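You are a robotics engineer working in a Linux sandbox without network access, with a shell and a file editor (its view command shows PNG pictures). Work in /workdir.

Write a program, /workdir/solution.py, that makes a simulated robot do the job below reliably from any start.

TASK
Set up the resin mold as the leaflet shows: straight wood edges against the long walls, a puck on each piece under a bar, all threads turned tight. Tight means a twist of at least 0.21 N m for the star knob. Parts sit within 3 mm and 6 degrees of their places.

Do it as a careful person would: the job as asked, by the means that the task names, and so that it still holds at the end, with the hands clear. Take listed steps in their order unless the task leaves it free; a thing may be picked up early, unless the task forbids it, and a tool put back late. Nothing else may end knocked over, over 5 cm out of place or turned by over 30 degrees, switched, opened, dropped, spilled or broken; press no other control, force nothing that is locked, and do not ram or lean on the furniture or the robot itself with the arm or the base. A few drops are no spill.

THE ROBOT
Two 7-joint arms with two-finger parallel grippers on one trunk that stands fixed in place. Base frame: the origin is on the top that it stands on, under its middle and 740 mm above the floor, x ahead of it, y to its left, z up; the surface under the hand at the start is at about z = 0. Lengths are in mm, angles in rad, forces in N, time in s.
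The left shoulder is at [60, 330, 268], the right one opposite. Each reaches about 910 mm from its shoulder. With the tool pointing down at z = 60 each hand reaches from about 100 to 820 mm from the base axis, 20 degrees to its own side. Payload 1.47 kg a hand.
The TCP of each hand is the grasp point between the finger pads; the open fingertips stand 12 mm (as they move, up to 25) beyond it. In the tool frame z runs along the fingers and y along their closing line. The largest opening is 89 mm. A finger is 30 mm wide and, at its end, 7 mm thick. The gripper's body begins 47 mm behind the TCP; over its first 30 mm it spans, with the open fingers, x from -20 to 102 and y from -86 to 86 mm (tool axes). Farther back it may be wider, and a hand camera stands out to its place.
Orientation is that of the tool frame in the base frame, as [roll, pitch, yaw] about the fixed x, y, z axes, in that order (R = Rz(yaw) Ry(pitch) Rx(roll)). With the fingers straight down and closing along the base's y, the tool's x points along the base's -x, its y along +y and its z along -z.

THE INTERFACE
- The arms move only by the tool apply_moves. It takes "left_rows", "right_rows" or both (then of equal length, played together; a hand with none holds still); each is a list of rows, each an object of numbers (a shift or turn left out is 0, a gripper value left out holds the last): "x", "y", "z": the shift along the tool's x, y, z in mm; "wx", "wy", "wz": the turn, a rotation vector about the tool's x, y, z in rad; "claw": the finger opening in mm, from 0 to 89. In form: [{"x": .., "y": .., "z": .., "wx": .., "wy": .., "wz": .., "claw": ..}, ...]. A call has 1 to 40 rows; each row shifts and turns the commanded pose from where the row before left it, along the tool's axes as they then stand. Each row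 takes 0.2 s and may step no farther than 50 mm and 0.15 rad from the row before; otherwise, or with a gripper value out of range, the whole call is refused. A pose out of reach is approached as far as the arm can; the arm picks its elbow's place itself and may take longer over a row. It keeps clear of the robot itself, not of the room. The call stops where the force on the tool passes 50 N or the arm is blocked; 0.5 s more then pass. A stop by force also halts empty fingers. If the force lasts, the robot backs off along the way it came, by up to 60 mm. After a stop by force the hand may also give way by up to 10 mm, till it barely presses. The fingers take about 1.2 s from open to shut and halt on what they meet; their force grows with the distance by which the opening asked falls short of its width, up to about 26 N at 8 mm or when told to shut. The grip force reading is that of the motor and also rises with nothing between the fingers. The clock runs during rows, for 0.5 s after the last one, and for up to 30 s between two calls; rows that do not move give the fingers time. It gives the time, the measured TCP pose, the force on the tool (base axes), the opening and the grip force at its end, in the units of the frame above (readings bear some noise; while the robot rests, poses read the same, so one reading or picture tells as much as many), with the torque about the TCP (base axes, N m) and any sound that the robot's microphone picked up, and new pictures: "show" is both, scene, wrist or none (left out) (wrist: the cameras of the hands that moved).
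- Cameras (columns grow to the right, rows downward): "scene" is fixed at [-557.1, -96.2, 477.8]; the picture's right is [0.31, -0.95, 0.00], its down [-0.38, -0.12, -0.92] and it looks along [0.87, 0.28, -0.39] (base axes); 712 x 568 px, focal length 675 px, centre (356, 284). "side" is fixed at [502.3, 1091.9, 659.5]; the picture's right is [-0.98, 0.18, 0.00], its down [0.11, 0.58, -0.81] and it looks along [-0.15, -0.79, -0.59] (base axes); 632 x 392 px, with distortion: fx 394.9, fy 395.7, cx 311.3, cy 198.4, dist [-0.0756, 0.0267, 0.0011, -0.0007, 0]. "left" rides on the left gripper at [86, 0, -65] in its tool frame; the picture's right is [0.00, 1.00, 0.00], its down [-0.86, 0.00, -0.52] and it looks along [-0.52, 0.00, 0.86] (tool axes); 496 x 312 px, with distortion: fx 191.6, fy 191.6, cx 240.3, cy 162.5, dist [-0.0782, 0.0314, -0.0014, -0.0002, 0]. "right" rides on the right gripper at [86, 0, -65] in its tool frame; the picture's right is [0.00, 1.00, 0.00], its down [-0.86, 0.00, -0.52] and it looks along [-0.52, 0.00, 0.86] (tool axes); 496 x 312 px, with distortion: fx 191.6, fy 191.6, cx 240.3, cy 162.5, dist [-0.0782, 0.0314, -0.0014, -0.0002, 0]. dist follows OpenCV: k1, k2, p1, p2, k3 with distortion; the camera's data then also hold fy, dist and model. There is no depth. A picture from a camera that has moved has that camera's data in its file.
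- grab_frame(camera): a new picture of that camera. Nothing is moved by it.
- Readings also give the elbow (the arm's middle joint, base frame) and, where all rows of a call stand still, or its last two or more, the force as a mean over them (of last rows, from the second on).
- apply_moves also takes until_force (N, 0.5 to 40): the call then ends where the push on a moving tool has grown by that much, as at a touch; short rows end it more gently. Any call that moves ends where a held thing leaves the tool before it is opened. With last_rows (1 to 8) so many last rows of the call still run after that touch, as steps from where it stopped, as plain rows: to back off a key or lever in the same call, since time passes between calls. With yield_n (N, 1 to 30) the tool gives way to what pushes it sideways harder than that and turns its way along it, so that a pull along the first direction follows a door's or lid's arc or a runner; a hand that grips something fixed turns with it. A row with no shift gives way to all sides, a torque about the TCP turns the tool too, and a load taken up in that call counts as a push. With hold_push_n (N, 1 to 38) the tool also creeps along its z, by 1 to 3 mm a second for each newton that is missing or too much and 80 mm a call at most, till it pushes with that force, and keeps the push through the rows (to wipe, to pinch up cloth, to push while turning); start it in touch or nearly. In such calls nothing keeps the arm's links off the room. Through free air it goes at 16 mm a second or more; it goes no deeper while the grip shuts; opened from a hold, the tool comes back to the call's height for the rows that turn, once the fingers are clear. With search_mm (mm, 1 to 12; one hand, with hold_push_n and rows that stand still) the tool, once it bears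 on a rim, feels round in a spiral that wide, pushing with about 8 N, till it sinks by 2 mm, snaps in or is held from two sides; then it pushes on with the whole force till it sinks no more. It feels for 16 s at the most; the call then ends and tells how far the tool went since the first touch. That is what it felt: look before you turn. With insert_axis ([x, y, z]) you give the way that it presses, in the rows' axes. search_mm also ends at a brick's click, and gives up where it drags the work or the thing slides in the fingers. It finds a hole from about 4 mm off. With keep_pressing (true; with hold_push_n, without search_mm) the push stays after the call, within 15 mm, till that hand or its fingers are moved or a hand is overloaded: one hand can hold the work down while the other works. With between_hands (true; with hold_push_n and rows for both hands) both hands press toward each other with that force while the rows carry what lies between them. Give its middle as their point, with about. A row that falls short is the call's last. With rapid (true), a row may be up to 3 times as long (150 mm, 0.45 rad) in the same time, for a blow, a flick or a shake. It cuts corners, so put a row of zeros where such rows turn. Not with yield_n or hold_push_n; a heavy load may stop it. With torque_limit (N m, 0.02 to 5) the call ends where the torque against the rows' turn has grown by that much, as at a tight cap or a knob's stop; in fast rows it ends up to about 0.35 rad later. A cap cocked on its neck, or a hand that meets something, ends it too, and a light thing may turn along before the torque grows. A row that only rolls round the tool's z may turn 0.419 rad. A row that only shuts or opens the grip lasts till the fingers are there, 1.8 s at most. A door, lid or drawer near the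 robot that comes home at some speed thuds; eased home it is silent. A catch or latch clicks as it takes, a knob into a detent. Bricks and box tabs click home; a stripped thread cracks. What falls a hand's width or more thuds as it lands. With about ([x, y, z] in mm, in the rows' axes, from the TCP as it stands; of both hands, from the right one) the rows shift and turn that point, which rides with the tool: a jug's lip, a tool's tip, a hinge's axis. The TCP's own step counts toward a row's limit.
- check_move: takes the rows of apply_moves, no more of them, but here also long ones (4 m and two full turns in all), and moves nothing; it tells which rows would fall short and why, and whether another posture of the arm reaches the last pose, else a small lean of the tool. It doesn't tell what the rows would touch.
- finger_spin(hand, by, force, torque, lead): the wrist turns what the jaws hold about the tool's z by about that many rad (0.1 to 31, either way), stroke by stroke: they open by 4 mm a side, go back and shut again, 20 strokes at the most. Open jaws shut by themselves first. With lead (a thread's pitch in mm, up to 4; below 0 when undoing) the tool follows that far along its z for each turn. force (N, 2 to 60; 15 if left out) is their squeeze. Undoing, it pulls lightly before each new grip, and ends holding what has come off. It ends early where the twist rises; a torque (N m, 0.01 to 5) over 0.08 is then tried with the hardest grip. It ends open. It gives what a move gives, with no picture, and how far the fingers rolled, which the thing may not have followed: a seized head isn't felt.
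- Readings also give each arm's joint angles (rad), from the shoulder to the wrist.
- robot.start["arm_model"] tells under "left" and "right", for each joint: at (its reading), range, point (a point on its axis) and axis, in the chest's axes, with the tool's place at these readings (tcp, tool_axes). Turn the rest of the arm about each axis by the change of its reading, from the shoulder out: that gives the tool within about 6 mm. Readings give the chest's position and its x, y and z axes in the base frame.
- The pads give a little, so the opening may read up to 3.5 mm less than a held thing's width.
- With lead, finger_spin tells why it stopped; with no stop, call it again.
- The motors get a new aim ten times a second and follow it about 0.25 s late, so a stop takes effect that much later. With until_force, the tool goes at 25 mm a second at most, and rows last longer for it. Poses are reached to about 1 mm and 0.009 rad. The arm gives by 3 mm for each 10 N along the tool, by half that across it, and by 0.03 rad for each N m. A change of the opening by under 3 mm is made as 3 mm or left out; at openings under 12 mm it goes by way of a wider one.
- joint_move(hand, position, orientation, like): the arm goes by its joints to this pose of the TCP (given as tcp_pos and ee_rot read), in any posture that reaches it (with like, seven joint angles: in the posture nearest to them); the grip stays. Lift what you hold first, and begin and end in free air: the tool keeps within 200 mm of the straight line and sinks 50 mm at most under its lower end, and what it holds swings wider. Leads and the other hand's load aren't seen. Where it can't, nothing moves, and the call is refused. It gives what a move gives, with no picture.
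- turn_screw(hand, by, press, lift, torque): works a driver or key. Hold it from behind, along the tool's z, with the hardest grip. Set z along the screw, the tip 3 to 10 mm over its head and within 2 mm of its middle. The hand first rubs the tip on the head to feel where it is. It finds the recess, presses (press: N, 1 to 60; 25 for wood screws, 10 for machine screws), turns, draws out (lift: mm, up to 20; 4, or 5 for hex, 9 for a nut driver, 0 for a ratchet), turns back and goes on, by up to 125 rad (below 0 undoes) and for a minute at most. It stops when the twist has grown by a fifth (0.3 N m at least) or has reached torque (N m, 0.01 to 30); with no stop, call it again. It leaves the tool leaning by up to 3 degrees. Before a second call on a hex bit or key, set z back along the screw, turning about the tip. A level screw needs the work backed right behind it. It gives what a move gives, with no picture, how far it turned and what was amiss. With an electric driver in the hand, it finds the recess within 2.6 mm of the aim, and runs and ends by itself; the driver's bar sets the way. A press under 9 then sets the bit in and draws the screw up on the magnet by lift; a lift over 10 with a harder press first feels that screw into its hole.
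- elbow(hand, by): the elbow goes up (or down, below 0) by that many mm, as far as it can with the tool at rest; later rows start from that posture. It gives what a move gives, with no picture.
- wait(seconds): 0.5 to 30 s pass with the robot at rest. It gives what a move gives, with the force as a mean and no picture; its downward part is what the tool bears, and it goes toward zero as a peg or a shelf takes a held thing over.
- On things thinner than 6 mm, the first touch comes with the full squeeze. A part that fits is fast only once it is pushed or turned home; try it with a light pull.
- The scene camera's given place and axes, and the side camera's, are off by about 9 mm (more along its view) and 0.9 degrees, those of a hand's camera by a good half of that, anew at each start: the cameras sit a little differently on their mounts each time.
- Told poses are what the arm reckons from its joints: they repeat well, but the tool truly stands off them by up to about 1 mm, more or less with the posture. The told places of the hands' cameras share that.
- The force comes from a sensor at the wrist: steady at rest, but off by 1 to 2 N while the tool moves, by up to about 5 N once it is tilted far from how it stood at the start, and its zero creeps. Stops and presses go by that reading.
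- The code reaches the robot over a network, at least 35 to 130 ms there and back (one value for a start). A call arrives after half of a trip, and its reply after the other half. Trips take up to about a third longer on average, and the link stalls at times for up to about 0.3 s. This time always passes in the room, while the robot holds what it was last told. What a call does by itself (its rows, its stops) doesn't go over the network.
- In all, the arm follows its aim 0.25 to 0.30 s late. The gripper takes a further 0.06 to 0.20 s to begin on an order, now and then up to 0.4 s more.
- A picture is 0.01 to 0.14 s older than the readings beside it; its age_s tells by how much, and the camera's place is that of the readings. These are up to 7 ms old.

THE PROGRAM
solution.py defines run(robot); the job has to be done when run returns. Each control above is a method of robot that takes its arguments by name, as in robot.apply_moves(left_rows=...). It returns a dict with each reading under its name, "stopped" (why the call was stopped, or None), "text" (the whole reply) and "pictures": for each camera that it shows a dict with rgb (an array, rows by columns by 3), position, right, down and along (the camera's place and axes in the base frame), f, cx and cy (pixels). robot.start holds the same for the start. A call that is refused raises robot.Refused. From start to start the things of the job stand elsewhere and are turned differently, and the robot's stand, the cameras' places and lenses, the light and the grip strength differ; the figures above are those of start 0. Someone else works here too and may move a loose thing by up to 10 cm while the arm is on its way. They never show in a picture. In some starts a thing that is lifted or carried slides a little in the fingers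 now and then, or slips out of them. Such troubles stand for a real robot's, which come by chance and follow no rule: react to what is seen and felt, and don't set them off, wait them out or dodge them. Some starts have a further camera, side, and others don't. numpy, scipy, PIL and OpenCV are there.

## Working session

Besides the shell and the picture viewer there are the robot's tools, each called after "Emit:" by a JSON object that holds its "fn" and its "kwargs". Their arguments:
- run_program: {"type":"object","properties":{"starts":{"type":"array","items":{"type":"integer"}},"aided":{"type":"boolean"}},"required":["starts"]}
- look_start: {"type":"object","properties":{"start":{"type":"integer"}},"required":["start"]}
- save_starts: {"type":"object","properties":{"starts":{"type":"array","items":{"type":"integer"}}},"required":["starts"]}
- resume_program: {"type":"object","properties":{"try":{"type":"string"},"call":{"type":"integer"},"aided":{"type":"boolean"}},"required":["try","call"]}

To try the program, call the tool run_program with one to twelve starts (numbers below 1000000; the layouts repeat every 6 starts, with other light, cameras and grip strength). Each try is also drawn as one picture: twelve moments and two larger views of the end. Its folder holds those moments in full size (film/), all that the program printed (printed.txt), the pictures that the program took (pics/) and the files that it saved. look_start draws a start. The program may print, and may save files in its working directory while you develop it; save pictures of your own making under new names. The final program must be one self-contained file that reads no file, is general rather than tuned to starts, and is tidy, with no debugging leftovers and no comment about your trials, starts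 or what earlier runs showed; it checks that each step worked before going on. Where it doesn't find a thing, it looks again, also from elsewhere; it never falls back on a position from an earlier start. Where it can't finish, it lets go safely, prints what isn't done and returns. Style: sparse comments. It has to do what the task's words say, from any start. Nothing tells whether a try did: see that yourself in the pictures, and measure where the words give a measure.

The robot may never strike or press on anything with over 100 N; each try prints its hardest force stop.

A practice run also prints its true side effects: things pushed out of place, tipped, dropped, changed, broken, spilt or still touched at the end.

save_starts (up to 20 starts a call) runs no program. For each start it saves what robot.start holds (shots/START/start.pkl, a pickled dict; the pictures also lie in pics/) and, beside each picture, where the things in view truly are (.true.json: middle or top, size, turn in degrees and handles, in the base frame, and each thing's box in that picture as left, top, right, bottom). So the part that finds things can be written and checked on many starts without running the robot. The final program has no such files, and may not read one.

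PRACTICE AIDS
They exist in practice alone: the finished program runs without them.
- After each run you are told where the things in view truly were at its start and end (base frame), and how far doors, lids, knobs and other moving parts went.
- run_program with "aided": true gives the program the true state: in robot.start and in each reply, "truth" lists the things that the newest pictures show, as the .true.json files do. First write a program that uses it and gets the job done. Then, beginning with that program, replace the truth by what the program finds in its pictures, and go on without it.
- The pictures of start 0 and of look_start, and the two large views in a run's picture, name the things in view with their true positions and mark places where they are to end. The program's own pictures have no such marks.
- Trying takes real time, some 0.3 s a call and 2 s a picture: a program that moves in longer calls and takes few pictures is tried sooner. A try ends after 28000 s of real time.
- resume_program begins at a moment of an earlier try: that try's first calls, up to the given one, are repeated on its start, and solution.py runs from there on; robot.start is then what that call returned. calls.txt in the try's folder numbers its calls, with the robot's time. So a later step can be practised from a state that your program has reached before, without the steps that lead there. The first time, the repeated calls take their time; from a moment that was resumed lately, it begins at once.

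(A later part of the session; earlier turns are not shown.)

```bash
cd /workdir; cat src/m6_job.py
```

```text
# ---------------------------------------------------------------- grasps

HOVER = 105.0  # height of a carried part's underside, and of empty fingertips
THREAD = 6.5  # way of a knob from where its thread takes to its seat, in as many turns
TORQUE = 0.32  # N m
WOOD_GAP = 18.0  # room for a finger between a wall and a piece of wood

# Per kind: offset of the best grip, heights of the fingertips above its underside, greatest tilt for fitting it.
GRIPS = {LONG: (0, (18, 27), 0.3), CROSS: (0, (18, 27), 0.3), WALNUT: (10, (11,), 0.3), MAPLE: (-10, (11,), 0.3),
         PUCK: (0, (3.5,), 0.6), BAR: (0, (2,), 0.3), KNOB: (0, (6,), 0)}


class Grasp:
    """A tool pose in a part's frame."""

    def __init__(self, kind, offset, flip, tilt, low, play):
        middle, lows, most_tilt = GRIPS[kind]
        y = kind.points[abs(kind.points[:, 0] - middle - offset) < 15, 1]
        self.width = np.ptp(y) + 2 * (kind is KNOB)
        self.opening = self.width + 2 * play
        tips = (middle + offset, (y.max() + y.min()) / 2, low + 15 * np.sin(tilt))
        self.pose = tool_pose(tips, flip, tilt) @ at(z=-reach_of_tips(self.width))
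        self.fits = tilt <= most_tilt and abs(offset) <= 0.26 * kind.half[0]
        self.cost = 4 * abs(offset) / kind.half[0] + 4 * tilt + (low != lows[0]) + (6 - play) / 3


def grasps(kind):
    offsets = np.array([0, -0.125, 0.125, -0.25, 0.25, -0.45, 0.45]) * kind.half[0] if kind.ways else [0]
    if kind in (WALNUT, MAPLE):
        offsets = np.r_[offsets[:3], np.array([-34, -20, 20, 34]) - GRIPS[kind][0]]
    options = itertools.product(offsets, (0, np.pi)[:1 + (kind.ways == 1)], (0, 0.26, 0.52, 0.75), GRIPS[kind][1], (6, 3))
    return sorted((Grasp(kind, *option) for option in options), key=lambda g: g.cost)


def raised(T, by):
    return at(z=by) @ T


class Stop:
    """Where a hand takes or leaves a part: the part's pose and the arm's postures from above it down to it."""

    def __init__(self, cost, pose, track, thing):
        self.cost, self.pose, self.track, self.thing = cost, pose, track, thing


def cheapest(stops):
    return min(filter(None, stops), key=lambda s: s.cost, default=None)


# ---------------------------------------------------------------- the job

class Job:
    def __init__(self, robot):
        self.robot = robot
        self.arms = [Arm(robot, name) for name in ("left", "right")]
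        self.world = World([arm.chain.shoulder for arm in self.arms])
        for arm, other in zip(self.arms, self.arms[::-1]):
            arm.world, arm.other = self.world, other
        self.active = self.arms[0]
        self.views = []
        self.ways_in = {}
        self.grasps = {kind: grasps(kind) for kind in GRIPS}

    # Getting about

    def parking(self, arm, postures):
        """Where the other arm may wait while this one goes through the postures, the best place first."""
        other = arm.other
        way = np.concatenate([np.linspace(a, b, 5) for a, b in zip([arm.q, *postures[:-1]], postures)])
        Q = np.r_[other.q[None], other.parks()]
        moving = np.arange(len(Q)) > 0
        outside = np.maximum(0, -self.world.lookup(self.world.inset, other.chain.frames(Q)[3], -200))
        needed, now = arm.apart(np.array(postures), Q), arm.apart(arm.q[None], Q)
        cost = (crowding(arm.apart(way, Q) / 3) + 2 * crowding(needed) + outside / 100
                + 0.3 * norm(Q - other.q) + (crowding(other.gap(Q, True)) + 1) * moving)
        return [Q[i] for i in np.argsort(cost) if needed[i] > 10 and (now[i] > 25 or not i)]

    def go(self, arm, goal, later=(), retreat=True):
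        other = arm.other
        for park in self.parking(arm, [goal, *later])[:4]:
            was, other.q = other.q, park
            possible = arm.route(goal)
            other.q = was
            if possible and ((park == was).all() or other.route(park)):
                other.travel(park)
                self.active = arm
                return arm.travel(goal)
        for park in self.parking(other, [other.q])[1:2] if retreat else ():
            arm.travel(park)
            return self.go(arm, goal, later, False)
        arm.shunned.append(goal)
        raise Trouble(f"the {arm.name} arm finds no free way")

    def visit(self, options, parking=True):
        """Brings a hand to the cheapest of the (cost, arm, pose) options that it can reach."""
        best = None
        for cost, arm, T in sorted(options, key=lambda o: o[0]):
            if best and cost > best[0] - 0.5:
                break
            found = arm.station([T], other=not parking) if arm.hand_gap(T, arm.opening) > 25 else None
            if found and arm.gap(found[1], True, not parking)[0] > 20 and (not best or cost + found[0] < best[0]):
                best = cost + found[0], arm, found[1][0]
        if best is None:
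            raise Trouble("there is no free pose to look from")
        if parking:
            self.go(best[1], best[2])
        else:
            best[1].travel(best[2])
        return best[1]

    # Looking

    def look(self, arm):
        self.views.append(arm.look())
        return self.views[-1]

    def look_at(self, point, distance=280, arms=None, heading=None):
        options = []
        for arm, yaw, tilt, far in itertools.product(
                arms or self.arms, np.arange(12) * np.pi / 6, (0.5, 0.25, 0, -0.25), (1, 1.3)):
            R = tool_pose((0, 0, 0), yaw, tilt)
            camera = R @ CAMERA
            T = frame(R[:3, :3], np.r_[point[:2], 10] - camera[:3, 3] - far * distance * camera[:3, 2])
            aside = 0 if heading is None else 3 * (1 - np.cos(yaw - heading))
            options.append((4 * (0.5 - tilt) + 4 * (far - 1) + aside + (arm is not self.active), arm, T))
        return self.look(self.visit(options))

    def look_around(self, headings, spot):
        """Pictures from above everything, over table that has been seen."""
        for yaw, arm in itertools.product(headings, self.arms):
            self.world.map_table(self.views)
            side = np.sign(arm.chain.shoulder[1])
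            places = grid((200, -80), (500, 400), 40).reshape(-1, 2)
            try:
                self.visit([(norm(p - spot) / 40, arm, tool_pose((p[0], side * p[1], 330), -side * yaw))
                            for p in places], parking=False)
            except Trouble:
                continue
            self.look(arm)

    def survey(self):
        world = self.world
        for arm in self.arms:
            self.views.append(View(self.robot.start["pictures"][arm.name], arm))
            arm.claw(OPEN)
            if arm.pose[2, 3] < 325:
                arm.glide(raised(arm.pose, 330 - arm.pose[2, 3]))
        for spot in ((320, 160), (440, 80), (240, 280)):
            self.look_around(np.radians([150, 60, -30, -120]), spot)
            found = detect(self.views, BASE, ((-100, -900), (1000, 900)), lambda P: P[..., 2] < 0)
            if found and found[0][0] > 1.2:
                world.base = calibrate(self.views, found[0][1], self.arms)[0]
                world.leaflet = find_leaflet(self.views, world.base)
                if world.leaflet is not None:
                    break
        else:
            raise Trouble("the base or the leaflet was not found")
        if world.base[:2, 1] @ world.leaflet[:2, 1] < 0:
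            world.base = world.base @ at(yaw=np.pi)
        self.update_parts()
        for arm in self.arms:
            for k, distance in enumerate((215, 260, 215, 260)):
                try:
                    self.look_at(world.base[:3, 3], distance, [arm], yaw_of(world.base) + k * np.pi / 2)
                except Trouble:
                    continue
        world.base = calibrate(self.views, world.base, self.arms)[0]
        self.take_stock()

    def update_parts(self):
        """Keeps the parts that are certain, and seeks the others in the pictures at hand."""
        world = self.world
        world.parts = [p for p in world.parts if p.sure]
        if world.surveying:
            world.map_table(self.views)
        inside = world.cells[world.inset > 0]
        hints = []
        for kind, slots in STEPS:
            missing = len(slots) - sum(p.kind is kind for p in world.parts)
            for score, T in detect(self.views, kind, (inside.min(0), inside.max(0)), world.taken) if missing else ():
                if missing and score > 0.9 and world.taken(apply(T, lifted(kind.inside, 1))).mean() < 0.15:
                    world.parts.append(self.settle(kind, T))
                    missing -= 1
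                elif missing:
                    hints.append(T[:2, 3])
        if world.surveying:
            world.map_clutter(self.views)
        return hints

    def settle(self, kind, T):
        """A detection refined in its best pictures."""
        def quality(view):
            return view.closeness(T[:2, 3]) * np.prod(shares(view, kind, T)[:2])

        views = sorted(self.views, key=quality)[-3:]
        T = right_way_round(views, kind, T)
        part = Part(kind, fit_pose(views, kind, T, [3, 3, 0, 0, 0, 0.04 * bool(kind.ways)], (3, 2, 2))[0])
        part.sure = quality(views[-1]) > 0.4
        return part

    def take_stock(self, near=None):
        """Looks until every part has been seen from close by."""
        world, tried = self.world, []
        total = sum(len(slots) for _, slots in STEPS)
        for _ in range(30):
            hints = self.update_parts()
            spots = [p.pose[:2, 3] for p in world.parts if not p.sure]
            if len(world.parts) < total:
                cells = world.cells[::12, ::12][world.inset[::12, ::12] > 40]
                cells = cells[np.min([norm(cells - s[:2]) for s in world.shoulders], 0) < 850]
                spots += hints + sorted(cells, key=lambda c: norm(c - (world.base[:2, 3] if near is None else near)))
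            spots = [s for s in spots if all(norm(s - t) > 110 for t in tried)]
            if not spots:
                break
            group = [p.pose[:2, 3] for p in world.parts if not p.sure and norm(p.pose[:2, 3] - spots[0]) < 200]
            tried.append((spots[0] + np.mean(group + spots[:1], 0)) / 2)
            try:
                self.look_at(tried[-1])
            except Trouble:
                continue
        for part in world.parts:
            part.sure = True
        world.surveying = False

    # Planning

    def stop(self, arm, grasp, pose, opening, thing, skip, extra=()):
        """Plans the way down to a part's pose; extra tool poses must be reached afterwards."""
        T = pose @ grasp.pose
        if norm(T[:2, 3] - arm.chain.shoulder[:2]) > 950 or not len(arm.chain.postures(T, 40)):
            return None
        rise = HOVER - pose[2, 3]
        gap = min(arm.hand_gap(raised(T, h), opening, skip) for h in np.r_[0, 10, np.linspace(20, rise, 5)])
        if gap < 1 or arm.hand_gap(raised(T, rise), OPEN, skip) < 3:
            return None
        found = arm.station([raised(T, rise), T, *extra])
        if not found:
            return None
        cost, track = found
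        near = norm(T[:2, 3] - arm.other.chain.shoulder[:2]) < 480
        apart = arm.apart(track[::2], arm.other.parks()).max(initial=0) if near else 99
        return Stop(cost + max(0, 5 - gap) / 2 + crowding(apart), pose, track, thing) if apart > 15 else None

    def take_stop(self, arm, grasp, parts):
        return cheapest(self.stop(arm, grasp, p.pose @ turn, grasp.opening, p, (p,))
                        for p in parts for turn in p.kind.turns())

    def leave_stop(self, arm, grasp, kind, slots):
        """The best way to one of the slots; remembered until something moves."""
        if (arm, grasp) not in self.ways_in:
            stops = []
            for slot, turn in itertools.product(slots, kind.turns()):
                pose, extra = self.world.base @ slot, ()
                if kind in (WALNUT, MAPLE):
                    extra = push_poses(pose, kind, grasp.pose)
                    pose = pose @ at(y=WOOD_GAP)
                stops.append(self.stop(arm, grasp, pose @ turn, grasp.width + 5, slot, (), extra))
            self.ways_in[arm, grasp] = cheapest(stops)
        return self.ways_in[arm, grasp]

    def direct_plan(self, kind, parts, slots):
        """The cheapest way for one hand to take one of the parts straight to one of the slots."""
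        best = None
        for grasp, arm in itertools.product(self.grasps[kind], self.arms):
            if best and grasp.cost > best[0] - 4:
                break
            leave = grasp.fits and self.leave_stop(arm, grasp, kind, slots)
            take = leave and self.take_stop(arm, grasp, parts)
            if take:
                cost = grasp.cost + take.cost + leave.cost + (arm is not self.active)
                if not best or cost < best[0]:
                    best = cost, arm, grasp, take, leave
        return best

    def free_spots(self, part):
        """Poses on bare table with room for the hand all round, the handiest first."""
        world, kind = self.world, part.kind
        cells = world.cells[::3, ::3][world.inset[::3, ::3] > 50]
        reach = np.array([norm(cells - s[:2]) for s in world.shoulders])
        cost = (norm(cells - part.pose[:2, 3]) + norm(cells - world.base[:2, 3])) / 400 + (np.maximum(0, abs(reach - 470) - 170).sum(0)) / 150
        ground = lifted(world.cells, 5)
        room = np.minimum(world.distance(ground, (part,)), world.inset)
        spots = []
        for yaw in np.arange(0, 2 * np.pi, np.pi / 6) if kind.ways else [0]:
            outline = lifted(rim(rectangle(*2 * kind.half), 12)[0], 0) @ rz(yaw).T
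            least = world.lookup(room, lifted(cells, 0)[:, None] + outline, 0).min(1)
            turn = 0.3 * (1 - np.cos(yaw - yaw_of(part.pose)))
            spots += [(c + turn + max(0, 60 - g) / 30, at(*p, 0, yaw)) for c, g, p in zip(cost, least, cells) if g > 28]
        return [T for _, T in sorted(spots, key=lambda s: s[0])]

    def fetch_plan(self, kind, parts, slots):
        """A way to move one of the parts to a spot from which it can go straight to a slot."""
        spots, best = {}, None
        takes = [(grasp, arm, self.take_stop(arm, grasp, [part]))
                 for grasp, arm, part in itertools.product(self.grasps[kind], self.arms, parts)]
        for grasp, arm, take in sorted((t for t in takes if t[2]), key=lambda t: t[0].cost + t[2].cost)[:12]:
            part, tested = take.thing, []
            if part not in spots:
                spots[part] = self.free_spots(part)
            for spot in spots[part][:600]:
                if len(tested) == 4 or (best and grasp.cost + take.cost > best[0] - 9.5):
                    break
                if any(norm(between(spot, T) * [1, 1, 1, 0, 0, 60]) < 70 for T in tested):
                    continue
                leave = cheapest(self.stop(arm, grasp, spot @ turn, grasp.opening, None, (part,)) for turn in kind.turns())
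                if leave:
                    tested.append(spot)
                    was, part.pose = part.pose, spot
                    onward = self.direct_plan(kind, [part], slots) if slots else [6]
                    part.pose = was
                    cost = onward and grasp.cost + take.cost + leave.cost + onward[0]
                    if onward and (not best or cost < best[0]):
                        best = cost, arm, grasp, take, leave
        return best

    # Handling

    def confirm(self, part, view, turn):
        """Measures a loose part anew; anything unexpected is trouble."""
        kind = part.kind
        seen, coloured, bare = shares(view, kind, part.pose)
        T, spread, count = fit_pose([view], kind, part.pose, [3, 3, 0, 0, 0, 0.04 * bool(kind.ways)], (8, 4, 2, 2))
        if shares(view, kind, T)[1] < 0.7 or count < 10:
            part.sure = False
            raise Trouble(f"the {kind.name} is not where it was")
        if not kind.ways:
            T = at(*T[:3, 3], yaw_of(part.pose))
        part.pose = T
        return T @ turn

    def take(self, arm, grasp, stop, later):
        part = stop.thing
        turn = inv(part.pose) @ stop.pose
        self.go(arm, stop.track[0], [*stop.track[1:], *later])
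        if arm.opening < OPEN - 4:
            arm.claw(OPEN)
        view = self.look(arm)
        T = self.confirm(part, view, turn) @ grasp.pose
        if right_way_round([view], part.kind, part.pose) is not part.pose:
            part.pose = part.pose @ at(yaw=np.pi)
            raise Trouble(f"the {part.kind.name} lies the other way round")
        arm.claw(grasp.opening)
        arm.glide(raised(T, 50), raised(T, 36))
        T = self.confirm(part, self.look(arm), turn) @ grasp.pose
        if arm.hand_gap(T, grasp.opening, (part,)) < 0:
            arm.shunned.append(stop.track[0])
            raise Trouble(f"there is no room for the fingers beside the {part.kind.name}")
        if arm.move(raised(T, 28), T, size=4, until_force=6):
            arm.shunned.append(stop.track[0])
            raise Trouble(f"the fingers met something beside the {part.kind.name}")
        arm.claw(0)
        if not -4.5 < arm.opening - grasp.width < 2.5:
            raise Trouble(f"the {part.kind.name} was not gripped")
        part.pose = part.pose @ turn
        arm.held, arm.in_hand, arm.grip = part, inv(grasp.pose), arm.opening
        arm.glide(raised(T, 10), raised(T, HOVER), size=(5, 25))

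    def measure_held(self, arm, view):
        """Corrects the held part's pose in the hand: slightly, unless the picture shows that it slid."""
        kind, expected = arm.held.kind, view.tool @ arm.in_hand
        turns = np.r_[1, 1, 1, np.full(3, bool(kind.ways))]
        T, _, count = fit_pose([view], kind, expected, turns * [0.5, 0.4, 0.3, 0.002, 0.002, 0.004], (3, 2, 2), "all")
        slid, _, more = fit_pose([view], kind, expected, turns * [3, 0.5, 3, 0.004, 0.05, 0.008], (12, 6, 3, 2), "all")
        log("held", between(expected, T), count, between(expected, slid), more)
        arm.in_hand = inv(view.tool) @ (slid if more > 1.3 * count + 3 else T)

    def measure_mold(self, view):
        """Refits the base and what sits loosely on its studs; tells whether the picture bears that out."""
        world = self.world
        walls = [p for p in world.parts if p.kind in (LONG, BAR) and p.slot is not None]

        def model(y):
            T = world.base @ twist(y[:6])
            poses = [T @ p.slot @ at(dx, dy, 0, turn) for p, (dx, dy, turn) in zip(walls, y[6:].reshape(-1, 3))]
            return [(view, view.pose, pose) for pose in (T, *poses)]

        sigma = [1, 1, 0.5, 0.001, 0.001, 0.01] + [0.4, 0.4, 0.005] * len(walls)
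        x, spread, count = robust_fit(model, len(sigma), [BASE] + [p.kind for p in walls], sigma, (6, 3, 2), "top")
        log("base", x[:6], count, spread[:2])
        if count < 40 or spread[:2].max() > 0.93:
            return False
        world.move_base(world.base @ at(x[0], x[1], 0, x[5]))
        for wall, (dx, dy, turn) in zip(walls, x[6:].reshape(-1, 3)):
            wall.pose = world.base @ wall.slot @ at(dx, dy, 0, turn)
        return True

    def place_of(self, kind, slot):
        """Where a slot is now; cross walls and wood go by the long walls."""
        T = self.world.base @ slot
        if kind not in (CROSS, WALNUT, MAPLE):
            return T
        ends = [apply(p.pose @ inv(p.slot), np.array([slot[0, 3], p.slot[1, 3], 0]))
                for p in self.world.parts if p.kind is LONG]
        left, right = sorted(apply(inv(self.world.base), np.array(ends)).tolist(), key=lambda p: -p[1])
        x, y, _ = np.add(left, right) / 2
        return self.world.base @ at(x, y, 0, (right[0] - left[0]) / 136) @ at(-slot[0, 3]) @ slot

    def leave(self, arm, grasp, stop):
        part, slot = arm.held, stop.thing
        kind, fitting = part.kind, slot is not None
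        offset = inv(self.world.base @ slot) @ stop.pose if fitting else None
        entry = ENTRY[kind] - stop.pose[2, 3] if fitting else 0
        seat = THREAD if kind is KNOB and fitting else 0
        self.go(arm, stop.track[0], stop.track[1:])
        for attempt, nudge in enumerate([(0, 0), (0, 0), *circle(1.2, 6), *circle(2.2, 8)], not fitting):
            view = self.look(arm)
            self.measure_held(arm, view)
            if fitting and not self.measure_mold(view) and not attempt:
                if self.find_mold([arm]) > 4:
                    raise Trouble("the base was moved")
                self.go(arm, stop.track[0], stop.track[1:])
            goal = self.place_of(kind, slot) @ offset if fitting else stop.pose
            T = goal @ at(*nudge) @ inv(arm.in_hand)
            log("off", between(raised(T, arm.pose[2, 3] - T[2, 3]), arm.pose))
            arm.move(raised(T, entry + 12), raised(T, entry + 4), size=(5, 2), until_force=6)
            if attempt and self.lower(arm, raised(T, seat)) < (3.5 if seat else 10):
                break
            if attempt:
                arm.glide(raised(arm.aim, T[2, 3] + entry + 12 - arm.aim[2, 3]), size=8)
        else:
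            raise Trouble(f"the {kind.name} did not go in")
        part.pose, arm.held = goal, None
        if seat:
            self.tighten(arm)
        else:
            arm.claw(grasp.width + 5)
        if kind in (WALNUT, MAPLE) and fitting:
            self.push_home(arm, part, slot, grasp)
        arm.glide(raised(arm.aim, 10), raised(arm.aim, HOVER - goal[2, 3]), size=(5, 25))
        view = self.look(arm)
        if fitting:
            self.measure_mold(view)
            part.pose = self.place_of(kind, slot)
        T, spread, count = fit_pose([view], kind, part.pose, [2, 2, 0, 0, 0, 0.03 * bool(kind.ways)], (6, 3, 2))
        log("free z", between(part.pose, fit_pose([view], kind, part.pose, [1, 1, 2, 0, 0.02, 0.03 * bool(kind.ways)], (6, 3, 2), "all")[0]))
        log("left at", between(part.pose, T), count, np.array(shares(view, kind, T)))
        part.pose, part.slot = part.pose if fitting else T, slot

    def lower(self, arm, T):
        """Goes down as long as a light push gets it further; tells how far above T it ends."""
        for force in (5, 8, 10):
            drop = arm.aim[2, 3] - T[2, 3]
            marks = [max(drop - 8, 6), 6, -6] if drop > 6 else [-6]
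            arm.move(*[raised(arm.aim, h - drop) for h in marks], size=(1.2, 4, 1.5)[-len(marks):], until_force=force)
            left = arm.pose[2, 3] - T[2, 3]
            log("left", left)
            if left < 2 or left > drop - 0.6 or (left < 10 and force > 5):
                break
        return left

    def push_home(self, arm, part, slot, grasp):
        """One finger pushes the wood against its wall; the other one stays outside the mold."""
        goal = self.place_of(part.kind, slot)
        above, beside, home = push_poses(goal, part.kind, grasp.pose)
        arm.glide(raised(arm.aim, 10), raised(arm.aim, 66), size=(5, 25))
        arm.claw(OPEN)
        arm.glide(above)
        if arm.move(beside, size=4, until_force=6):
            raise Trouble(f"a finger met something beside the {part.kind.name}")
        log("push", bool(arm.move(home, size=1.5, until_force=4)), between(home, arm.pose))
        arm.glide(at(*goal[:3, 1] * 3) @ arm.aim)
        part.pose = goal

    def tighten(self, arm):
        """Runs the knob down in long strokes of the wrist, then turns it tight."""
        step, way = np.pi / 8, arm.chain.sign[6]
        for _ in range(int(2.5 * THREAD)):
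            count = int((2.5 - way * arm.q[6]) / step)
            if count > 0 and arm.rows([{"wz": step}] * count, torque_limit=0.1)["stopped"]:
                break
            count = int((2.5 + way * arm.q[6]) / step) // 2 * 2
            arm.rows([{"claw": 40.0}, {"z": count / 16}] + [{"wz": -step}] * count + [{"claw": 0.0}, {}])
            log("stroke", arm.pose[:3, 3], arm.q[6], arm.opening, arm.force)
        for _ in range(4):
            reply = arm.read(arm.call("finger_spin", hand=arm.name, by=12, torque=TORQUE, lead=1.0))
            log("spin", arm.pose[:3, 3], reply["stopped"], reply.get("fingers rolled"))
            if "torque asked" in str(reply["stopped"]):
                return
        raise Trouble("the star knob did not get tight")

    def advance(self, kind, slots):
        """Moves one part of the kind onward."""
        parts = [p for p in self.world.parts if p.kind is kind and p.slot is None]
        self.ways_in = {}
        plan = self.direct_plan(kind, parts, slots)
        if not plan and any(self.ways_in.values()):
            plan = self.fetch_plan(kind, parts, slots)
        if not plan:
            raise Trouble(f"no hand can take a {kind.name}")
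        arm, grasp, take, leave = plan[1:]
        log(kind.name, arm.name, take.pose[:2, 3].round(), "->", leave.pose[:2, 3].round(), "slot" if leave.thing is not None else "spot",
              round(grasp.cost, 1), round(take.cost, 1), round(leave.cost, 1), take.track[-1], leave.track[-1])
        self.take(arm, grasp, take, leave.track[[0, -1]])
        try:
            self.leave(arm, grasp, leave)
        except Trouble:
            if arm.held:
                arm.rise()
                self.leave(arm, grasp, Stop(0, take.pose, take.track, None))
            raise

    def find_mold(self, arms=None):
        """Seeks the mold about its last place, and tells how far it has moved."""
        world, was = self.world, self.world.base
        view = self.look_at(world.base[:3, 3], 330, arms)
        found = detect([view], BASE, (world.base[:2, 3] - 290, world.base[:2, 3] + 290), lambda P: P[..., 2] < 0, "solid")
        for score, T in found[:1]:
            if T[:2, 0] @ world.base[:2, 0] < 0:
                T = T @ at(yaw=np.pi)
            fits = [fit_pose([view], BASE, guess, [8, 8, 0, 0, 0, 0.05], (8, 4, 2), "top") for guess in (world.base, T)]
            log("mold", score, [f[2] for f in fits], between(world.base, max(fits, key=lambda f: f[2])[0]))
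            world.move_base(max(fits, key=lambda f: f[2])[0])
        return norm(between(was, world.base) * [1, 1, 1, 0, 0, 100])

    def recover(self):
        """Lifts the hand clear and finds out anew where the mold and the parts near the hand are."""
        arm, near = self.active, self.active.pose[:2, 3]
        arm.claw(min(OPEN, arm.opening + 5))
        arm.rise()
        arm.claw(OPEN)
        self.views = []
        self.look(arm)
        self.find_mold()
        for part in self.world.parts:
            if part.slot is None and norm(part.pose[:2, 3] - near) < 220:
                part.sure = False
        self.take_stock(near)

    def open_slots(self, slots):
        return [s for s in slots if not any(p.slot is s for p in self.world.parts)]


ENTRY = {LONG: STUD_TOP, CROSS: 55, WALNUT: 55, MAPLE: 55, PUCK: 55, BAR: STUD_TOP, KNOB: STUD_TOP}


def push_poses(goal, kind, grip):
    """Tool poses that bring one open finger down behind a piece of wood and push it to the goal."""
    R = frame(grip[:3, :3])
    top = kind.outline[:, 1].max()
    tips = [(GRIPS[kind][0], top - OPEN / 2 + dy, z + 15 * abs(grip[2, 0]))
            for dy, z in ((WOOD_GAP + 3, 78), (WOOD_GAP + 3, 13), (-1.5, 13))]
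    return [goal @ at(*p) @ R @ at(z=-reach_of_tips(OPEN)) for p in tips]
```

```bash
cd /workdir; cat src/m5_arm.py src/m4_world.py; cat dev/x_run.py dev/rec.py
```

```text
# ---------------------------------------------------------------- arms

AXES = ("x", "y", "z", "wx", "wy", "wz")
SWEEP = np.array([1, 1, 0.7, 0.7, 0.5, 0.5, 0.2])  # how far each joint moves the arm


def tool_pose(p, yaw, tilt=0.0):
    """Fingers down, the camera toward yaw and raised by tilt."""
    return frame(rz(yaw) @ DOWN @ ry(tilt), p)


class Arm:
    def __init__(self, robot, name):
        self.robot, self.name = robot, name
        self.chain = Chain(robot.start, name)
        self.mount = np.zeros(6)
        self.bias = np.zeros(3)  # of the read position, against that told with pictures
        self.green = np.array([115.0, 140.0, 112.0])
        self.world = self.other = self.held = self.in_hand = self.grip = None
        self.shunned = []  # postures that led to trouble
        self.read(robot.start)

    def read(self, reply, expected=None):
        """Takes in the readings. The aim is an estimate of the commanded pose, from which rows count."""
        self.q = np.array(reply[f"{self.name}_joint angles"])
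        self.pose = frame(Rot.from_euler("xyz", reply[f"{self.name}_ee_rot"]).as_matrix(),
                          reply[f"{self.name}_tcp_pos"] - self.bias)
        miss = np.zeros(6) if expected is None else between(self.pose, expected)
        self.aim = self.pose @ twist(miss / 2 * (norm(miss[:3]) < 3))
        self.opening = float(np.clip(reply[f"{self.name}_gripper_width"], 0, OPEN))
        self.force = np.array(reply[f"{self.name}_wrist_force"])
        if self.held and (self.opening < self.grip - 5 or "left the tool" in str(reply["stopped"])):
            part, self.held = self.held, None
            part.sure = False
            raise Trouble(f"the {part.kind.name} slipped out")
        return reply

    # Planning

    def hand_gap(self, T, opening, skip=()):
        balls = hand_balls(opening)
        P = apply(T, balls[:, :3])
        shoulders = [post_distance(P, x, y, 56, z + 50) for x, y, z in self.world.shoulders]
        return (np.min([self.world.distance(P, skip), *shoulders], 0) - balls[:, 3]).min()

    def outer_balls(self):
        balls = hand_balls(self.opening)
        balls = np.r_[balls[balls[:, 3] > 9], [(0, s * (self.opening / 2 + 4), z, 16) for s in (1, -1) for z in (8, -15)]]
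        if self.held is None:
            return balls
        kind = self.held.kind
        r = max(kind.half[1], kind.height / 2) * 1.15
        x = np.linspace(-1, 1, 1 + int(kind.half[0] / 12)) * max(kind.half[0] - r / 2, 0) * bool(kind.ways)
        P = apply(self.in_hand, np.c_[x, 0 * x, 0 * x + kind.height / 2])
        return np.r_[balls, np.c_[P, 0 * x + r]]

    def gaps(self, Q, hand=False, other=False):
        """Clearances of the arm's links in each posture; on request also of the hand, and from the other arm."""
        balls = self.outer_balls()
        C, r = self.chain.balls(Q, balls)
        link = np.r_[self.chain.link, np.full(len(balls), 6)]
        free = (link > 0) & (hand | (link < 6))
        world = np.minimum(self.world.distance(C[:, free], (self.held,)), C[:, free, 2]) - r[free]
        gaps = [np.where(mine, world, 999) for mine in (link[free] < 6, link[free] == 6)]
        for near, far in ((link < 2, link > 4), (link == 3, link > 5)):
            gaps.append(ball_gaps(C[:, far], r[far], C[:, near], r[near]))
        if other:
            gaps.append(ball_gaps(C, r, *self.other.chain.balls(self.other.q[None], self.other.outer_balls())))
        return np.stack([gap.min(1) for gap in gaps], 1)

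    def gap(self, Q, hand=False, other=False):
        return self.gaps(Q, hand, other).min(1)

    def apart(self, Q, others):
        """For each posture of the other arm, its least clearance from this arm in the postures Q."""
        C, r = self.chain.balls(Q, self.outer_balls())
        D, s = self.other.chain.balls(others, self.other.outer_balls())
        return np.array([ball_gaps(C, r, d[None], s).min() for d in D])

    def parks(self):
        """Free postures with the hand drawn in high, in the sector where the arm is now."""
        turns = np.arange(-2.6, 1.5, 0.25)
        Q = np.array([[self.chain.folded(radius, 325) + [turn, 0, 0, 0, 0, 0, np.clip(self.q[6], -1.5, 1.5)]
                       for radius in (230, 320)] for turn in turns])
        free = self.gap(Q.reshape(-1, 7), True).reshape(-1, 2) > 25
        sectors = ndimage.label(free.any(1))[0]
        x, y, _ = self.pose[:3, 3] - self.chain.shoulder
        own = sectors[np.argmin(abs(turns - self.chain.sign[0] * np.arctan2(y, x)) + 9 * (sectors == 0))]
        return Q[free & (sectors == own)[:, None]]

    def strain(self, Q):
        """Cost of postures that are near a joint's end, near a singularity or far from the present one."""
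        weakest = np.linalg.svd(self.chain.jacobian(Q)[0], compute_uv=False)[:, -1]
        elbow = self.chain.frames(Q)[1] - self.chain.shoulder
        return (3 * np.maximum(0, 0.6 - self.chain.slack(Q)) + 8 * np.maximum(0, 0.3 - weakest)
                + (297 - elbow[:, 2]) / 150 + 0.3 * Q[:, 2] ** 2 + 2 * (Q[:, 5] < 0) + 0.1 * norm(Q - self.q)
                + sum(3 * np.exp(-2 * norm(Q - q) ** 2) for q in self.shunned))

    def trace(self, Q, poses):
        """The postures along straight moves through the poses, and the least clearance on the way."""
        track = [Q]
        for A, B in zip(poses, poses[1:]):
            v = between(A, B)
            for t in np.linspace(0, 1, 2 + int(norm(v[:3]) / 35 + norm(v[3:]) / 0.3))[1:]:
                track.append(self.chain.follow(track[-1], A @ twist(v * t)))
        track = np.array(track)
        gap = self.gap(track.reshape(-1, 7)).reshape(len(track), -1).min(0)
        smooth = (self.chain.slack(track).min(0) > 0.2) & (abs(np.diff(track, axis=0, prepend=Q[None])).max((0, 2)) < 0.45)
        arrived = norm(self.chain.frames(track[-1])[3] - poses[-1][:3, 3]) < 1
        return track, np.where(smooth & arrived, gap, -99)

    def station(self, poses, other=False):
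        """The best posture at poses[0] for going on through the rest, as (cost, track), or None."""
        Q = self.chain.postures(poses[0])
        if not len(Q) or not len(self.chain.postures(poses[-1], 40)):
            return None
        Q = Q[self.chain.frames(Q)[1][:, 2] > 250]
        if not len(Q):
            return None
        gap = self.gap(Q, other=other)
        cost = self.strain(Q) + crowding(gap)
        Q = Q[np.argsort(np.where(gap > 10, cost, np.inf))[:(gap > 10).sum()][:48:4]]
        if not len(Q):
            return None
        track, gap = self.trace(Q, poses)
        cost = np.where(gap > 10, self.strain(Q) + crowding(gap), np.inf)
        return (cost.min(), track[:, cost.argmin()]) if np.isfinite(cost.min()) else None

    def route(self, goal):
        """Postures to pass through on the way to the goal, or None."""
        ends = np.array([self.q, goal])
        floor = self.gaps(ends, True, True) - 3
        most_tilt = max(self.chain.frames(ends)[4][:, 2, 2].max() + 0.3, -0.4 if self.held else 0.5)

        def free(Q):
            margin = (floor + 50 * norm((Q[:, None] - ends) * SWEEP)[..., None]).min(1).clip(max=15)
            return ((self.gaps(Q, True, True) > margin).all(1) & (self.chain.slack(Q) > 0.1)
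                    & (self.chain.frames(Q)[4][:, 2, 2] < most_tilt))

        def passable(a, b):
            Q = np.linspace(a, b, 3 + int(26 * abs(b - a) @ SWEEP))
            p = self.chain.frames(Q)[3]
            straight = norm(p - np.linspace(p[0], p[-1], len(p))).max() < 150
            return straight and p[:, 2].min() > min(p[0, 2], p[-1, 2]) - 35 and free(Q[1:-1]).all()

        if passable(*ends):
            return [goal]
        seeds = [ends]
        for _ in range(5):
            seeds.append(np.array([self.chain.follow(q, at(z=50) @ self.chain.pose(q)) for q in seeds[-1]]))
        seeds = np.array(seeds)
        near = np.r_[seeds[1:].reshape(-1, 7), self.samples(seeds, 100, 0.2, np.random.default_rng(0))]
        near = near[free(near)]
        return (shortest(np.r_[ends, near], passable, 60)
                or shortest(np.r_[ends, self.explore(seeds, free)], passable, 900))

    def samples(self, seeds, count, noise, rng):
        """Postures between those near the start and near the goal, and drawn-in ones."""
        t = rng.uniform(-0.1, 1.1, (count, 7)) * 0.4 + rng.uniform(0, 0.6, (count, 1))
        a, b = (seeds[rng.integers(len(seeds), size=count), k] for k in (0, 1))
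        Q = a + t * (b - a)
        for q in Q[::3]:
            q[:6] = self.chain.folded(*rng.uniform((200, 260), (420, 400)))[:6] + np.eye(6)[0] * (q[0] + q[2] * np.cos(q[1]))
        return Q + rng.normal(size=(count, 7)) * rng.uniform(0, noise, (count, 1))

    def explore(self, seeds, free):
        """Grows a tree from each end, and returns the postures along the branches where they meet."""
        rng = np.random.default_rng(1)
        trees = [([q], [0]) for q in seeds[0]]

        def grow(nodes, parents, targets):
            known = np.array(nodes)
            gap = norm((targets[:, None] - known) * SWEEP)
            start, length = gap.argmin(1), gap.min(1)
            t = np.minimum(1, np.arange(1, 15) * 0.04 / (length[:, None] + 1e-9))
            Q = known[start, None] + t[..., None] * (targets - known[start])[:, None]
            steps = np.cumprod(free(Q.reshape(-1, 7)).reshape(t.shape), 1).sum(1)
            moved = np.nonzero(steps > 1)[0]
            nodes += list(Q[moved, steps[moved] - 1])
            parents += list(start[moved])
            return len(known) + np.arange(len(moved)), moved, t[moved, steps[moved] - 1] == 1

        for turn in range(160):
            own, other = trees[turn % 2], trees[1 - turn % 2]
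            fresh = grow(*own, self.samples(seeds, 20, 0.3 + turn / 40, rng))[0]
            for _ in range(4):
                if not len(fresh):
                    break
                tips, moved, met = grow(*other, np.array(own[0])[fresh])
                fresh = fresh[moved]
                if met.any():
                    way = []
                    for (nodes, parents), i in ((own, fresh[met][0]), (other, tips[met][0])):
                        while i:
                            way += list(np.linspace(nodes[i], nodes[parents[i]], 2, endpoint=False))
                            i = parents[i]
                    return np.array(way)
        return np.zeros((0, 7))

    # Moving

    def call(self, control, **arguments):
        try:
            return getattr(self.robot, control)(**arguments)
        except self.robot.Refused as error:
            raise Trouble(f"{control} was refused: {error}") from error

    def rows(self, rows, **options):
        reply = self.call("apply_moves", **{f"{self.name}_rows": rows}, **options)
        expected = reduce(np.matmul, [twist([row.get(k, 0) for k in AXES]) for row in rows], self.aim)
        self.read(reply, None if reply["stopped"] else expected)
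        return reply

    def move(self, *poses, size=25.0, **options):
        """Goes straight through the poses, in steps of the given sizes; returns why it stopped early, or None."""
        rows = []
        for A, B, step in zip((self.aim, *poses), poses, np.broadcast_to(size, len(poses))):
            v = between(A, B)
            count = max(1, int(np.ceil(max(norm(v[:3]) / step, norm(v[3:]) / 0.12))))
            v /= count
            rows += [dict(zip(AXES, [*Rot.from_rotvec(-i * v[3:]).apply(v[:3]).tolist(), *v[3:].tolist()]))
                     for i in range(count)]
        for i in range(0, len(rows), 40):
            stopped = self.rows(rows[i:i + 40], **options)["stopped"]
            if stopped:
                return stopped
        return None

    def glide(self, *poses, size=25.0):
        stopped = self.move(*poses, size=size)
        if stopped or norm(between(self.pose, poses[-1])[:3]) > 4:
            raise Trouble(f"the {self.name} arm did not arrive: {stopped}")

    def rise(self):
        if self.pose[2, 3] < 140:
            self.glide(raised(self.aim, 10), raised(self.aim, 150 - self.aim[2, 3]), size=(5, 15))

    def claw(self, opening):
        self.rows([{"claw": float(opening)}, {}])

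    def travel(self, goal):
        for _ in range(3 * (goal != self.q).any()):
            route = self.route(goal)
            if not route:
                raise Trouble(f"the {self.name} arm finds no free way")
            for q in route:
                T = self.chain.pose(q)
                reply = self.read(self.call("joint_move", hand=self.name, position=T[:3, 3].tolist(), like=q.tolist(),
                                            orientation=Rot.from_matrix(T[:3, :3]).as_euler("xyz").tolist()))
                if reply["stopped"]:
                    raise Trouble(f"the {self.name} arm was stopped: {reply['stopped']}")
                if abs(self.q - q).max() > 0.35:
                    break
            if norm(between(self.pose, self.chain.pose(goal)) * [1, 1, 1, 100, 100, 100]) < 5:
                return
        if (goal != self.q).any():
            self.shunned.append(goal)
            raise Trouble(f"the {self.name} arm did not arrive")

    def look(self):
        view = View(self.rows([{}], show="wrist")["pictures"][self.name], self)
        self.bias += 0.3 * (self.pose - view.tool)[:3, 3]
        return view


def crowding(gap):
    return (np.maximum(0, 50 - gap) / 20) ** 2


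def shortest(Q, passable, budget):
    """The shortest way from Q[0] to Q[1] over the other postures; only promising steps are checked."""
    length = norm((Q[:, None] - Q) * SWEEP)
    length = 0.3 + length + 0.15 * length ** 2
    checked = {}
    while len(checked) < budget:
        parent = dijkstra(length, indices=0, return_predecessors=True)[1]
        if parent[1] < 0:
            break
        path = [1]
        while path[0]:
            path.insert(0, parent[path[0]])
        for i, j in zip(path, path[1:]):
            if (i, j) not in checked:
                checked[i, j] = passable(Q[i], Q[j])
            if not checked[i, j]:
                length[i, j] = length[j, i] = 0
                break
        else:
            return list(Q[path[1:]])
    return None


# ---------------------------------------------------------------- obstacles

class Part:
    def __init__(self, kind, pose):
        self.kind, self.pose = kind, pose
        self.sure = False
        self.slot = None


def headroom(P, room):
    """Distance to the room's wall and the shelf on it, for points that far from the wall."""
    return np.minimum(room, 0.86 * (570 + 0.6 * room - P[..., 2]))


class World:
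    """What is known to be in the way. Until the leaflet is found, only the air over seen table is free."""
    LOW, HIGH, CELL = np.array([-500.0, -1100.0, 0.0]), np.array([1200.0, 1100.0, 330.0]), 10.0

    def __init__(self, shoulders):
        self.shoulders = shoulders
        self.parts = []
        self.base = self.leaflet = self.wall = self.clutter = self.unknown = None
        self.cells = grid(self.LOW[:2], self.HIGH[:2], self.CELL)
        self.bare = np.zeros(self.cells.shape[:2], bool)
        self.inset = np.zeros(self.cells.shape[:2])
        self.surveying = True

    def map_table(self, views):
        """Marks where the table was seen bare, and how far each cell lies inside its outline."""
        self.bare = np.any([v.shows("green", v.project(lifted(self.cells, 0))) for v in views], 0)
        wide = ndimage.binary_opening(self.bare, np.ones((4, 4)))
        labels, count = ndimage.label(ndimage.binary_dilation(wide, iterations=3))
        sizes = np.bincount(labels.ravel())
        seen = wide & (sizes[labels] > 0.2 * sizes[1:].max(initial=1))
        feet = [s[:2] + circle(64) for s in self.shoulders]
        if self.leaflet is None:
            feet += [view.tool[:2, 3] + circle(130) for view in views[:2]]
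        hull = cv2.convexHull(np.float32(np.vstack([self.cells[seen], *feet])))[:, 0]
        sides = np.roll(hull, -1, 0) - hull
        normals = unit(sides)[:, ::-1] * [1, -1]
        self.inset = ((hull * normals).sum(1) - self.cells @ normals.T).min(-1)
        if self.leaflet is not None:
            back = normals[np.argmax(norm(sides) * (normals @ self.leaflet[:2, 1] > 0.85))]
            self.wall = np.r_[back, (hull @ back).max()]

    def map_clutter(self, views):
        """Whatever stands on the table unexplained is an obstacle as high as it hides the table."""
        ground = lifted(self.cells, 1)
        known = np.min([self.stand_distance(ground), self.leaflet_distance(ground) - 8, self.kit_distance(ground)], 0)
        i, j = np.nonzero(~self.bare & (self.inset > 0) & (known > 14))
        heights = np.arange(0, self.HIGH[2], self.CELL)
        P = np.stack([lifted(self.cells[i, j], z + 5) for z in heights], 1)
        hidden = ~np.any([v.shows("green", v.project(P)) for v in views], 0) & (heights < 260)
        filled = np.zeros(self.bare.shape + heights.shape, bool)
        filled[i, j] = np.cumprod(hidden, 1)
        self.unknown = filled[..., 0]
        self.clutter = ndimage.distance_transform_edt(~filled, self.CELL) - 9

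    def move_base(self, pose):
        for part in self.parts:
            if part.slot is not None:
                part.pose = pose @ twist(between(self.base, part.pose))
        self.base = pose

    def stand_distance(self, P):
        d = [post_distance(P, -5, 0, 18, 1000), post_distance(P, 0, 0, 47, 105),
             box_distance(P - [-20, 0, 78], (92, 29), 29)]
        for x, y, _ in self.shoulders:
            d += [post_distance(P, x, y, 47, 200), post_distance(P, x, y, 64, 12),
                  box_distance(P - [x - 60, y, 0], (40, 28), 60)]
        return np.min(d, 0)

    def leaflet_distance(self, P):
        X = apply(inv(self.leaflet), P)
        face = X[..., 2] * np.cos(1.08) - X[..., 1] * np.sin(1.08)
        return np.maximum(box_distance(X - [0, 130, 0], (216, 132), 275), face - 3) - X[..., 2].clip(0, 150) / 15

    def kit_distance(self, P, skip=()):
        X = apply(inv(self.base), P)
        return np.min([BASE.distance(X), post_distance(abs(X), *STUDS[-1], 3, STUD_TOP)]
                      + [p.kind.distance(apply(inv(p.pose), P)) for p in self.parts if p not in skip], 0)

    def taken(self, P):
        near = np.min([self.stand_distance(P), self.leaflet_distance(P), self.kit_distance(P)], 0)
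        return (near < 1.5) | (self.lookup(self.inset, P, 0) <= 0)

    def lookup(self, field, P, outside):
        index = ((P - self.LOW) / self.CELL).reshape(-1, 3).T[:field.ndim]
        return ndimage.map_coordinates(field, index, order=1, cval=outside).reshape(P.shape[:-1])

    def distance(self, P, skip=()):
        """Distance of points to all that stands on or behind the table."""
        if self.clutter is None:
            own = np.max([190 - norm(P[..., :2] - s[:2]) for s in self.shoulders], 0)
            air = np.minimum(P[..., 2] - 280, headroom(P, self.lookup(self.inset, P, 0)))
            return np.minimum(self.stand_distance(P), np.maximum(air, 2 * own))
        d = np.min([self.stand_distance(P), headroom(P, self.wall[2] - P[..., :2] @ self.wall[:2]),
                    self.leaflet_distance(P), self.lookup(self.clutter, P, 999)], 0)
        low = P[..., 2] < 180
        d[low] = np.minimum(d[low], self.kit_distance(P[low], skip))
        return d
def run(robot):
    import sys; sys.path.insert(0,'/workdir/dev')
    from rec import Rec
    import state,traceback
    resumed=robot.start['time_s']>0
    robot=Rec(robot); globals()['log']=robot.say
    try:
        if resumed:
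            robot.job=job=state.load(globals(),robot,open('/workdir/dev/resume.txt').read().strip())
            for a in job.arms: a.read(robot.start)
        else:
            robot.job=job=Job(robot); job.survey()
            log([(p.kind.name,*p.pose[:2,3].round().tolist()) for p in job.world.parts],*[a.mount for a in job.arms])
        fails=0
        for kind,slots in STEPS:
            while job.open_slots(slots):
                state.dump(job,globals(),f'state{robot.n}.pkl'); log('@')
                try: job.advance(kind,job.open_slots(slots))
                except Trouble as e:
                    print('trouble',e,robot.n); log('trouble',e); fails+=1
                    if fails>4 or job.active.held: raise
                    job.recover()
    except Trouble as e: print('TROUBLE',e,robot.n)
    finally: robot.save()
import pickle, time, traceback
class Rec:
    """Dev wrapper: logs calls, keeps pictures."""
    def __init__(s, robot):
        s._r=robot; s.Refused=robot.Refused; s.start=dict(robot.start); s.log=[]; s.pics=[]; s.w={}; s.n=0
        if 'arm_model' not in s.start: s.start['arm_model']=pickle.load(open('/workdir/shots/0/start.pkl','rb'))['arm_model']
        s.t=s.start['time_s']; s.note(s.start); s.f=open('trace.txt','w')
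    job=None; g=None
    def say(s,*a):
        import numpy as np
        def f(x):
            if isinstance(x,np.ndarray):
                if x.shape==(6,): return '['+' '.join(f'{v:.1f}' for v in x[:3])+'|'+' '.join(f'{v*1e3:.0f}' for v in x[3:])+']'
                return '['+' '.join(f'{v:.4g}' for v in x.round(2).ravel())+']'
            return f'{x:.2f}' if isinstance(x,float) else str(x)
        s.g=s.g or open('log.txt','w')
        print(f'c{s.n} p{len(s.pics)-1}',*map(f,a),file=s.g,flush=True)
    def ctx(s):
        j=s.job
        if j is None: return None
        return dict(mount={a.name:a.mount.copy() for a in j.arms},green={a.name:a.green.copy() for a in j.arms},held={a.name:a.held and (a.held.kind.name,a.in_hand.copy()) for a in j.arms},
                    base=j.world.base,parts=[(p.kind.name,p.pose.copy(),p.slot) for p in j.world.parts],call=s.n+1,stack=[f.name for f in traceback.extract_stack()[-10:-4]])
    def note(s,r):
        s.t=r.get('time_s',s.t)
        for h in ('left','right'):
            if h+'_gripper_width' in r: s.w[h]=r[h+'_gripper_width']
            if h in (r.get('pictures') or {}): s.pics.append((h,r['pictures'][h],s.w.get(h,89),s.t,s.ctx()))
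        if r.get('truth'): s.truth=r['truth']
    def __getattr__(s,name):
        def call(**k):
            t=time.time(); r=getattr(s._r,name)(**k); s.note(r); s.n+=1; s.last=r
            h=k.get('hand') or k.get('camera') or ('left' if 'left_rows' in k else 'right' if 'right_rows' in k else '')
            opt={a:(len(b) if 'rows' in a and isinstance(b,list) else b) for a,b in k.items() if a not in('hand','position','orientation','like','camera')}
            line=f"{s.n} t={s.t:.1f} {name} {h} {opt} real={time.time()-t:.1f}"
            if h and h+'_tcp_pos' in r: line+=f" p={r[h+'_tcp_pos']} F={r[h+'_wrist_force']} T={r[h+'_torque']} w={r[h+'_gripper_width']} g={r[h+'_finger_force']} q={[round(v,2) for v in r[h+'_joint angles']]}"
            if 'like' in k: line+=f" like={[round(v,2) for v in k['like']]}"
            if r.get('stopped'): line+=f" STOP {r['stopped']}"
            if 'leant' in r.get('text','') or name in('finger_spin',) or 'search_mm' in k or 'sound' in r.get('text','') or 'heard' in r.get('text',''): line+=' TEXT '+' | '.join(l for l in r['text'].splitlines() if not l.startswith(('left_','right_','chest','time_s')))
            print(line,file=s.f,flush=True)
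            return r
        return call
    def save(s): pickle.dump(s.pics,open('pics.pkl','wb'))
```

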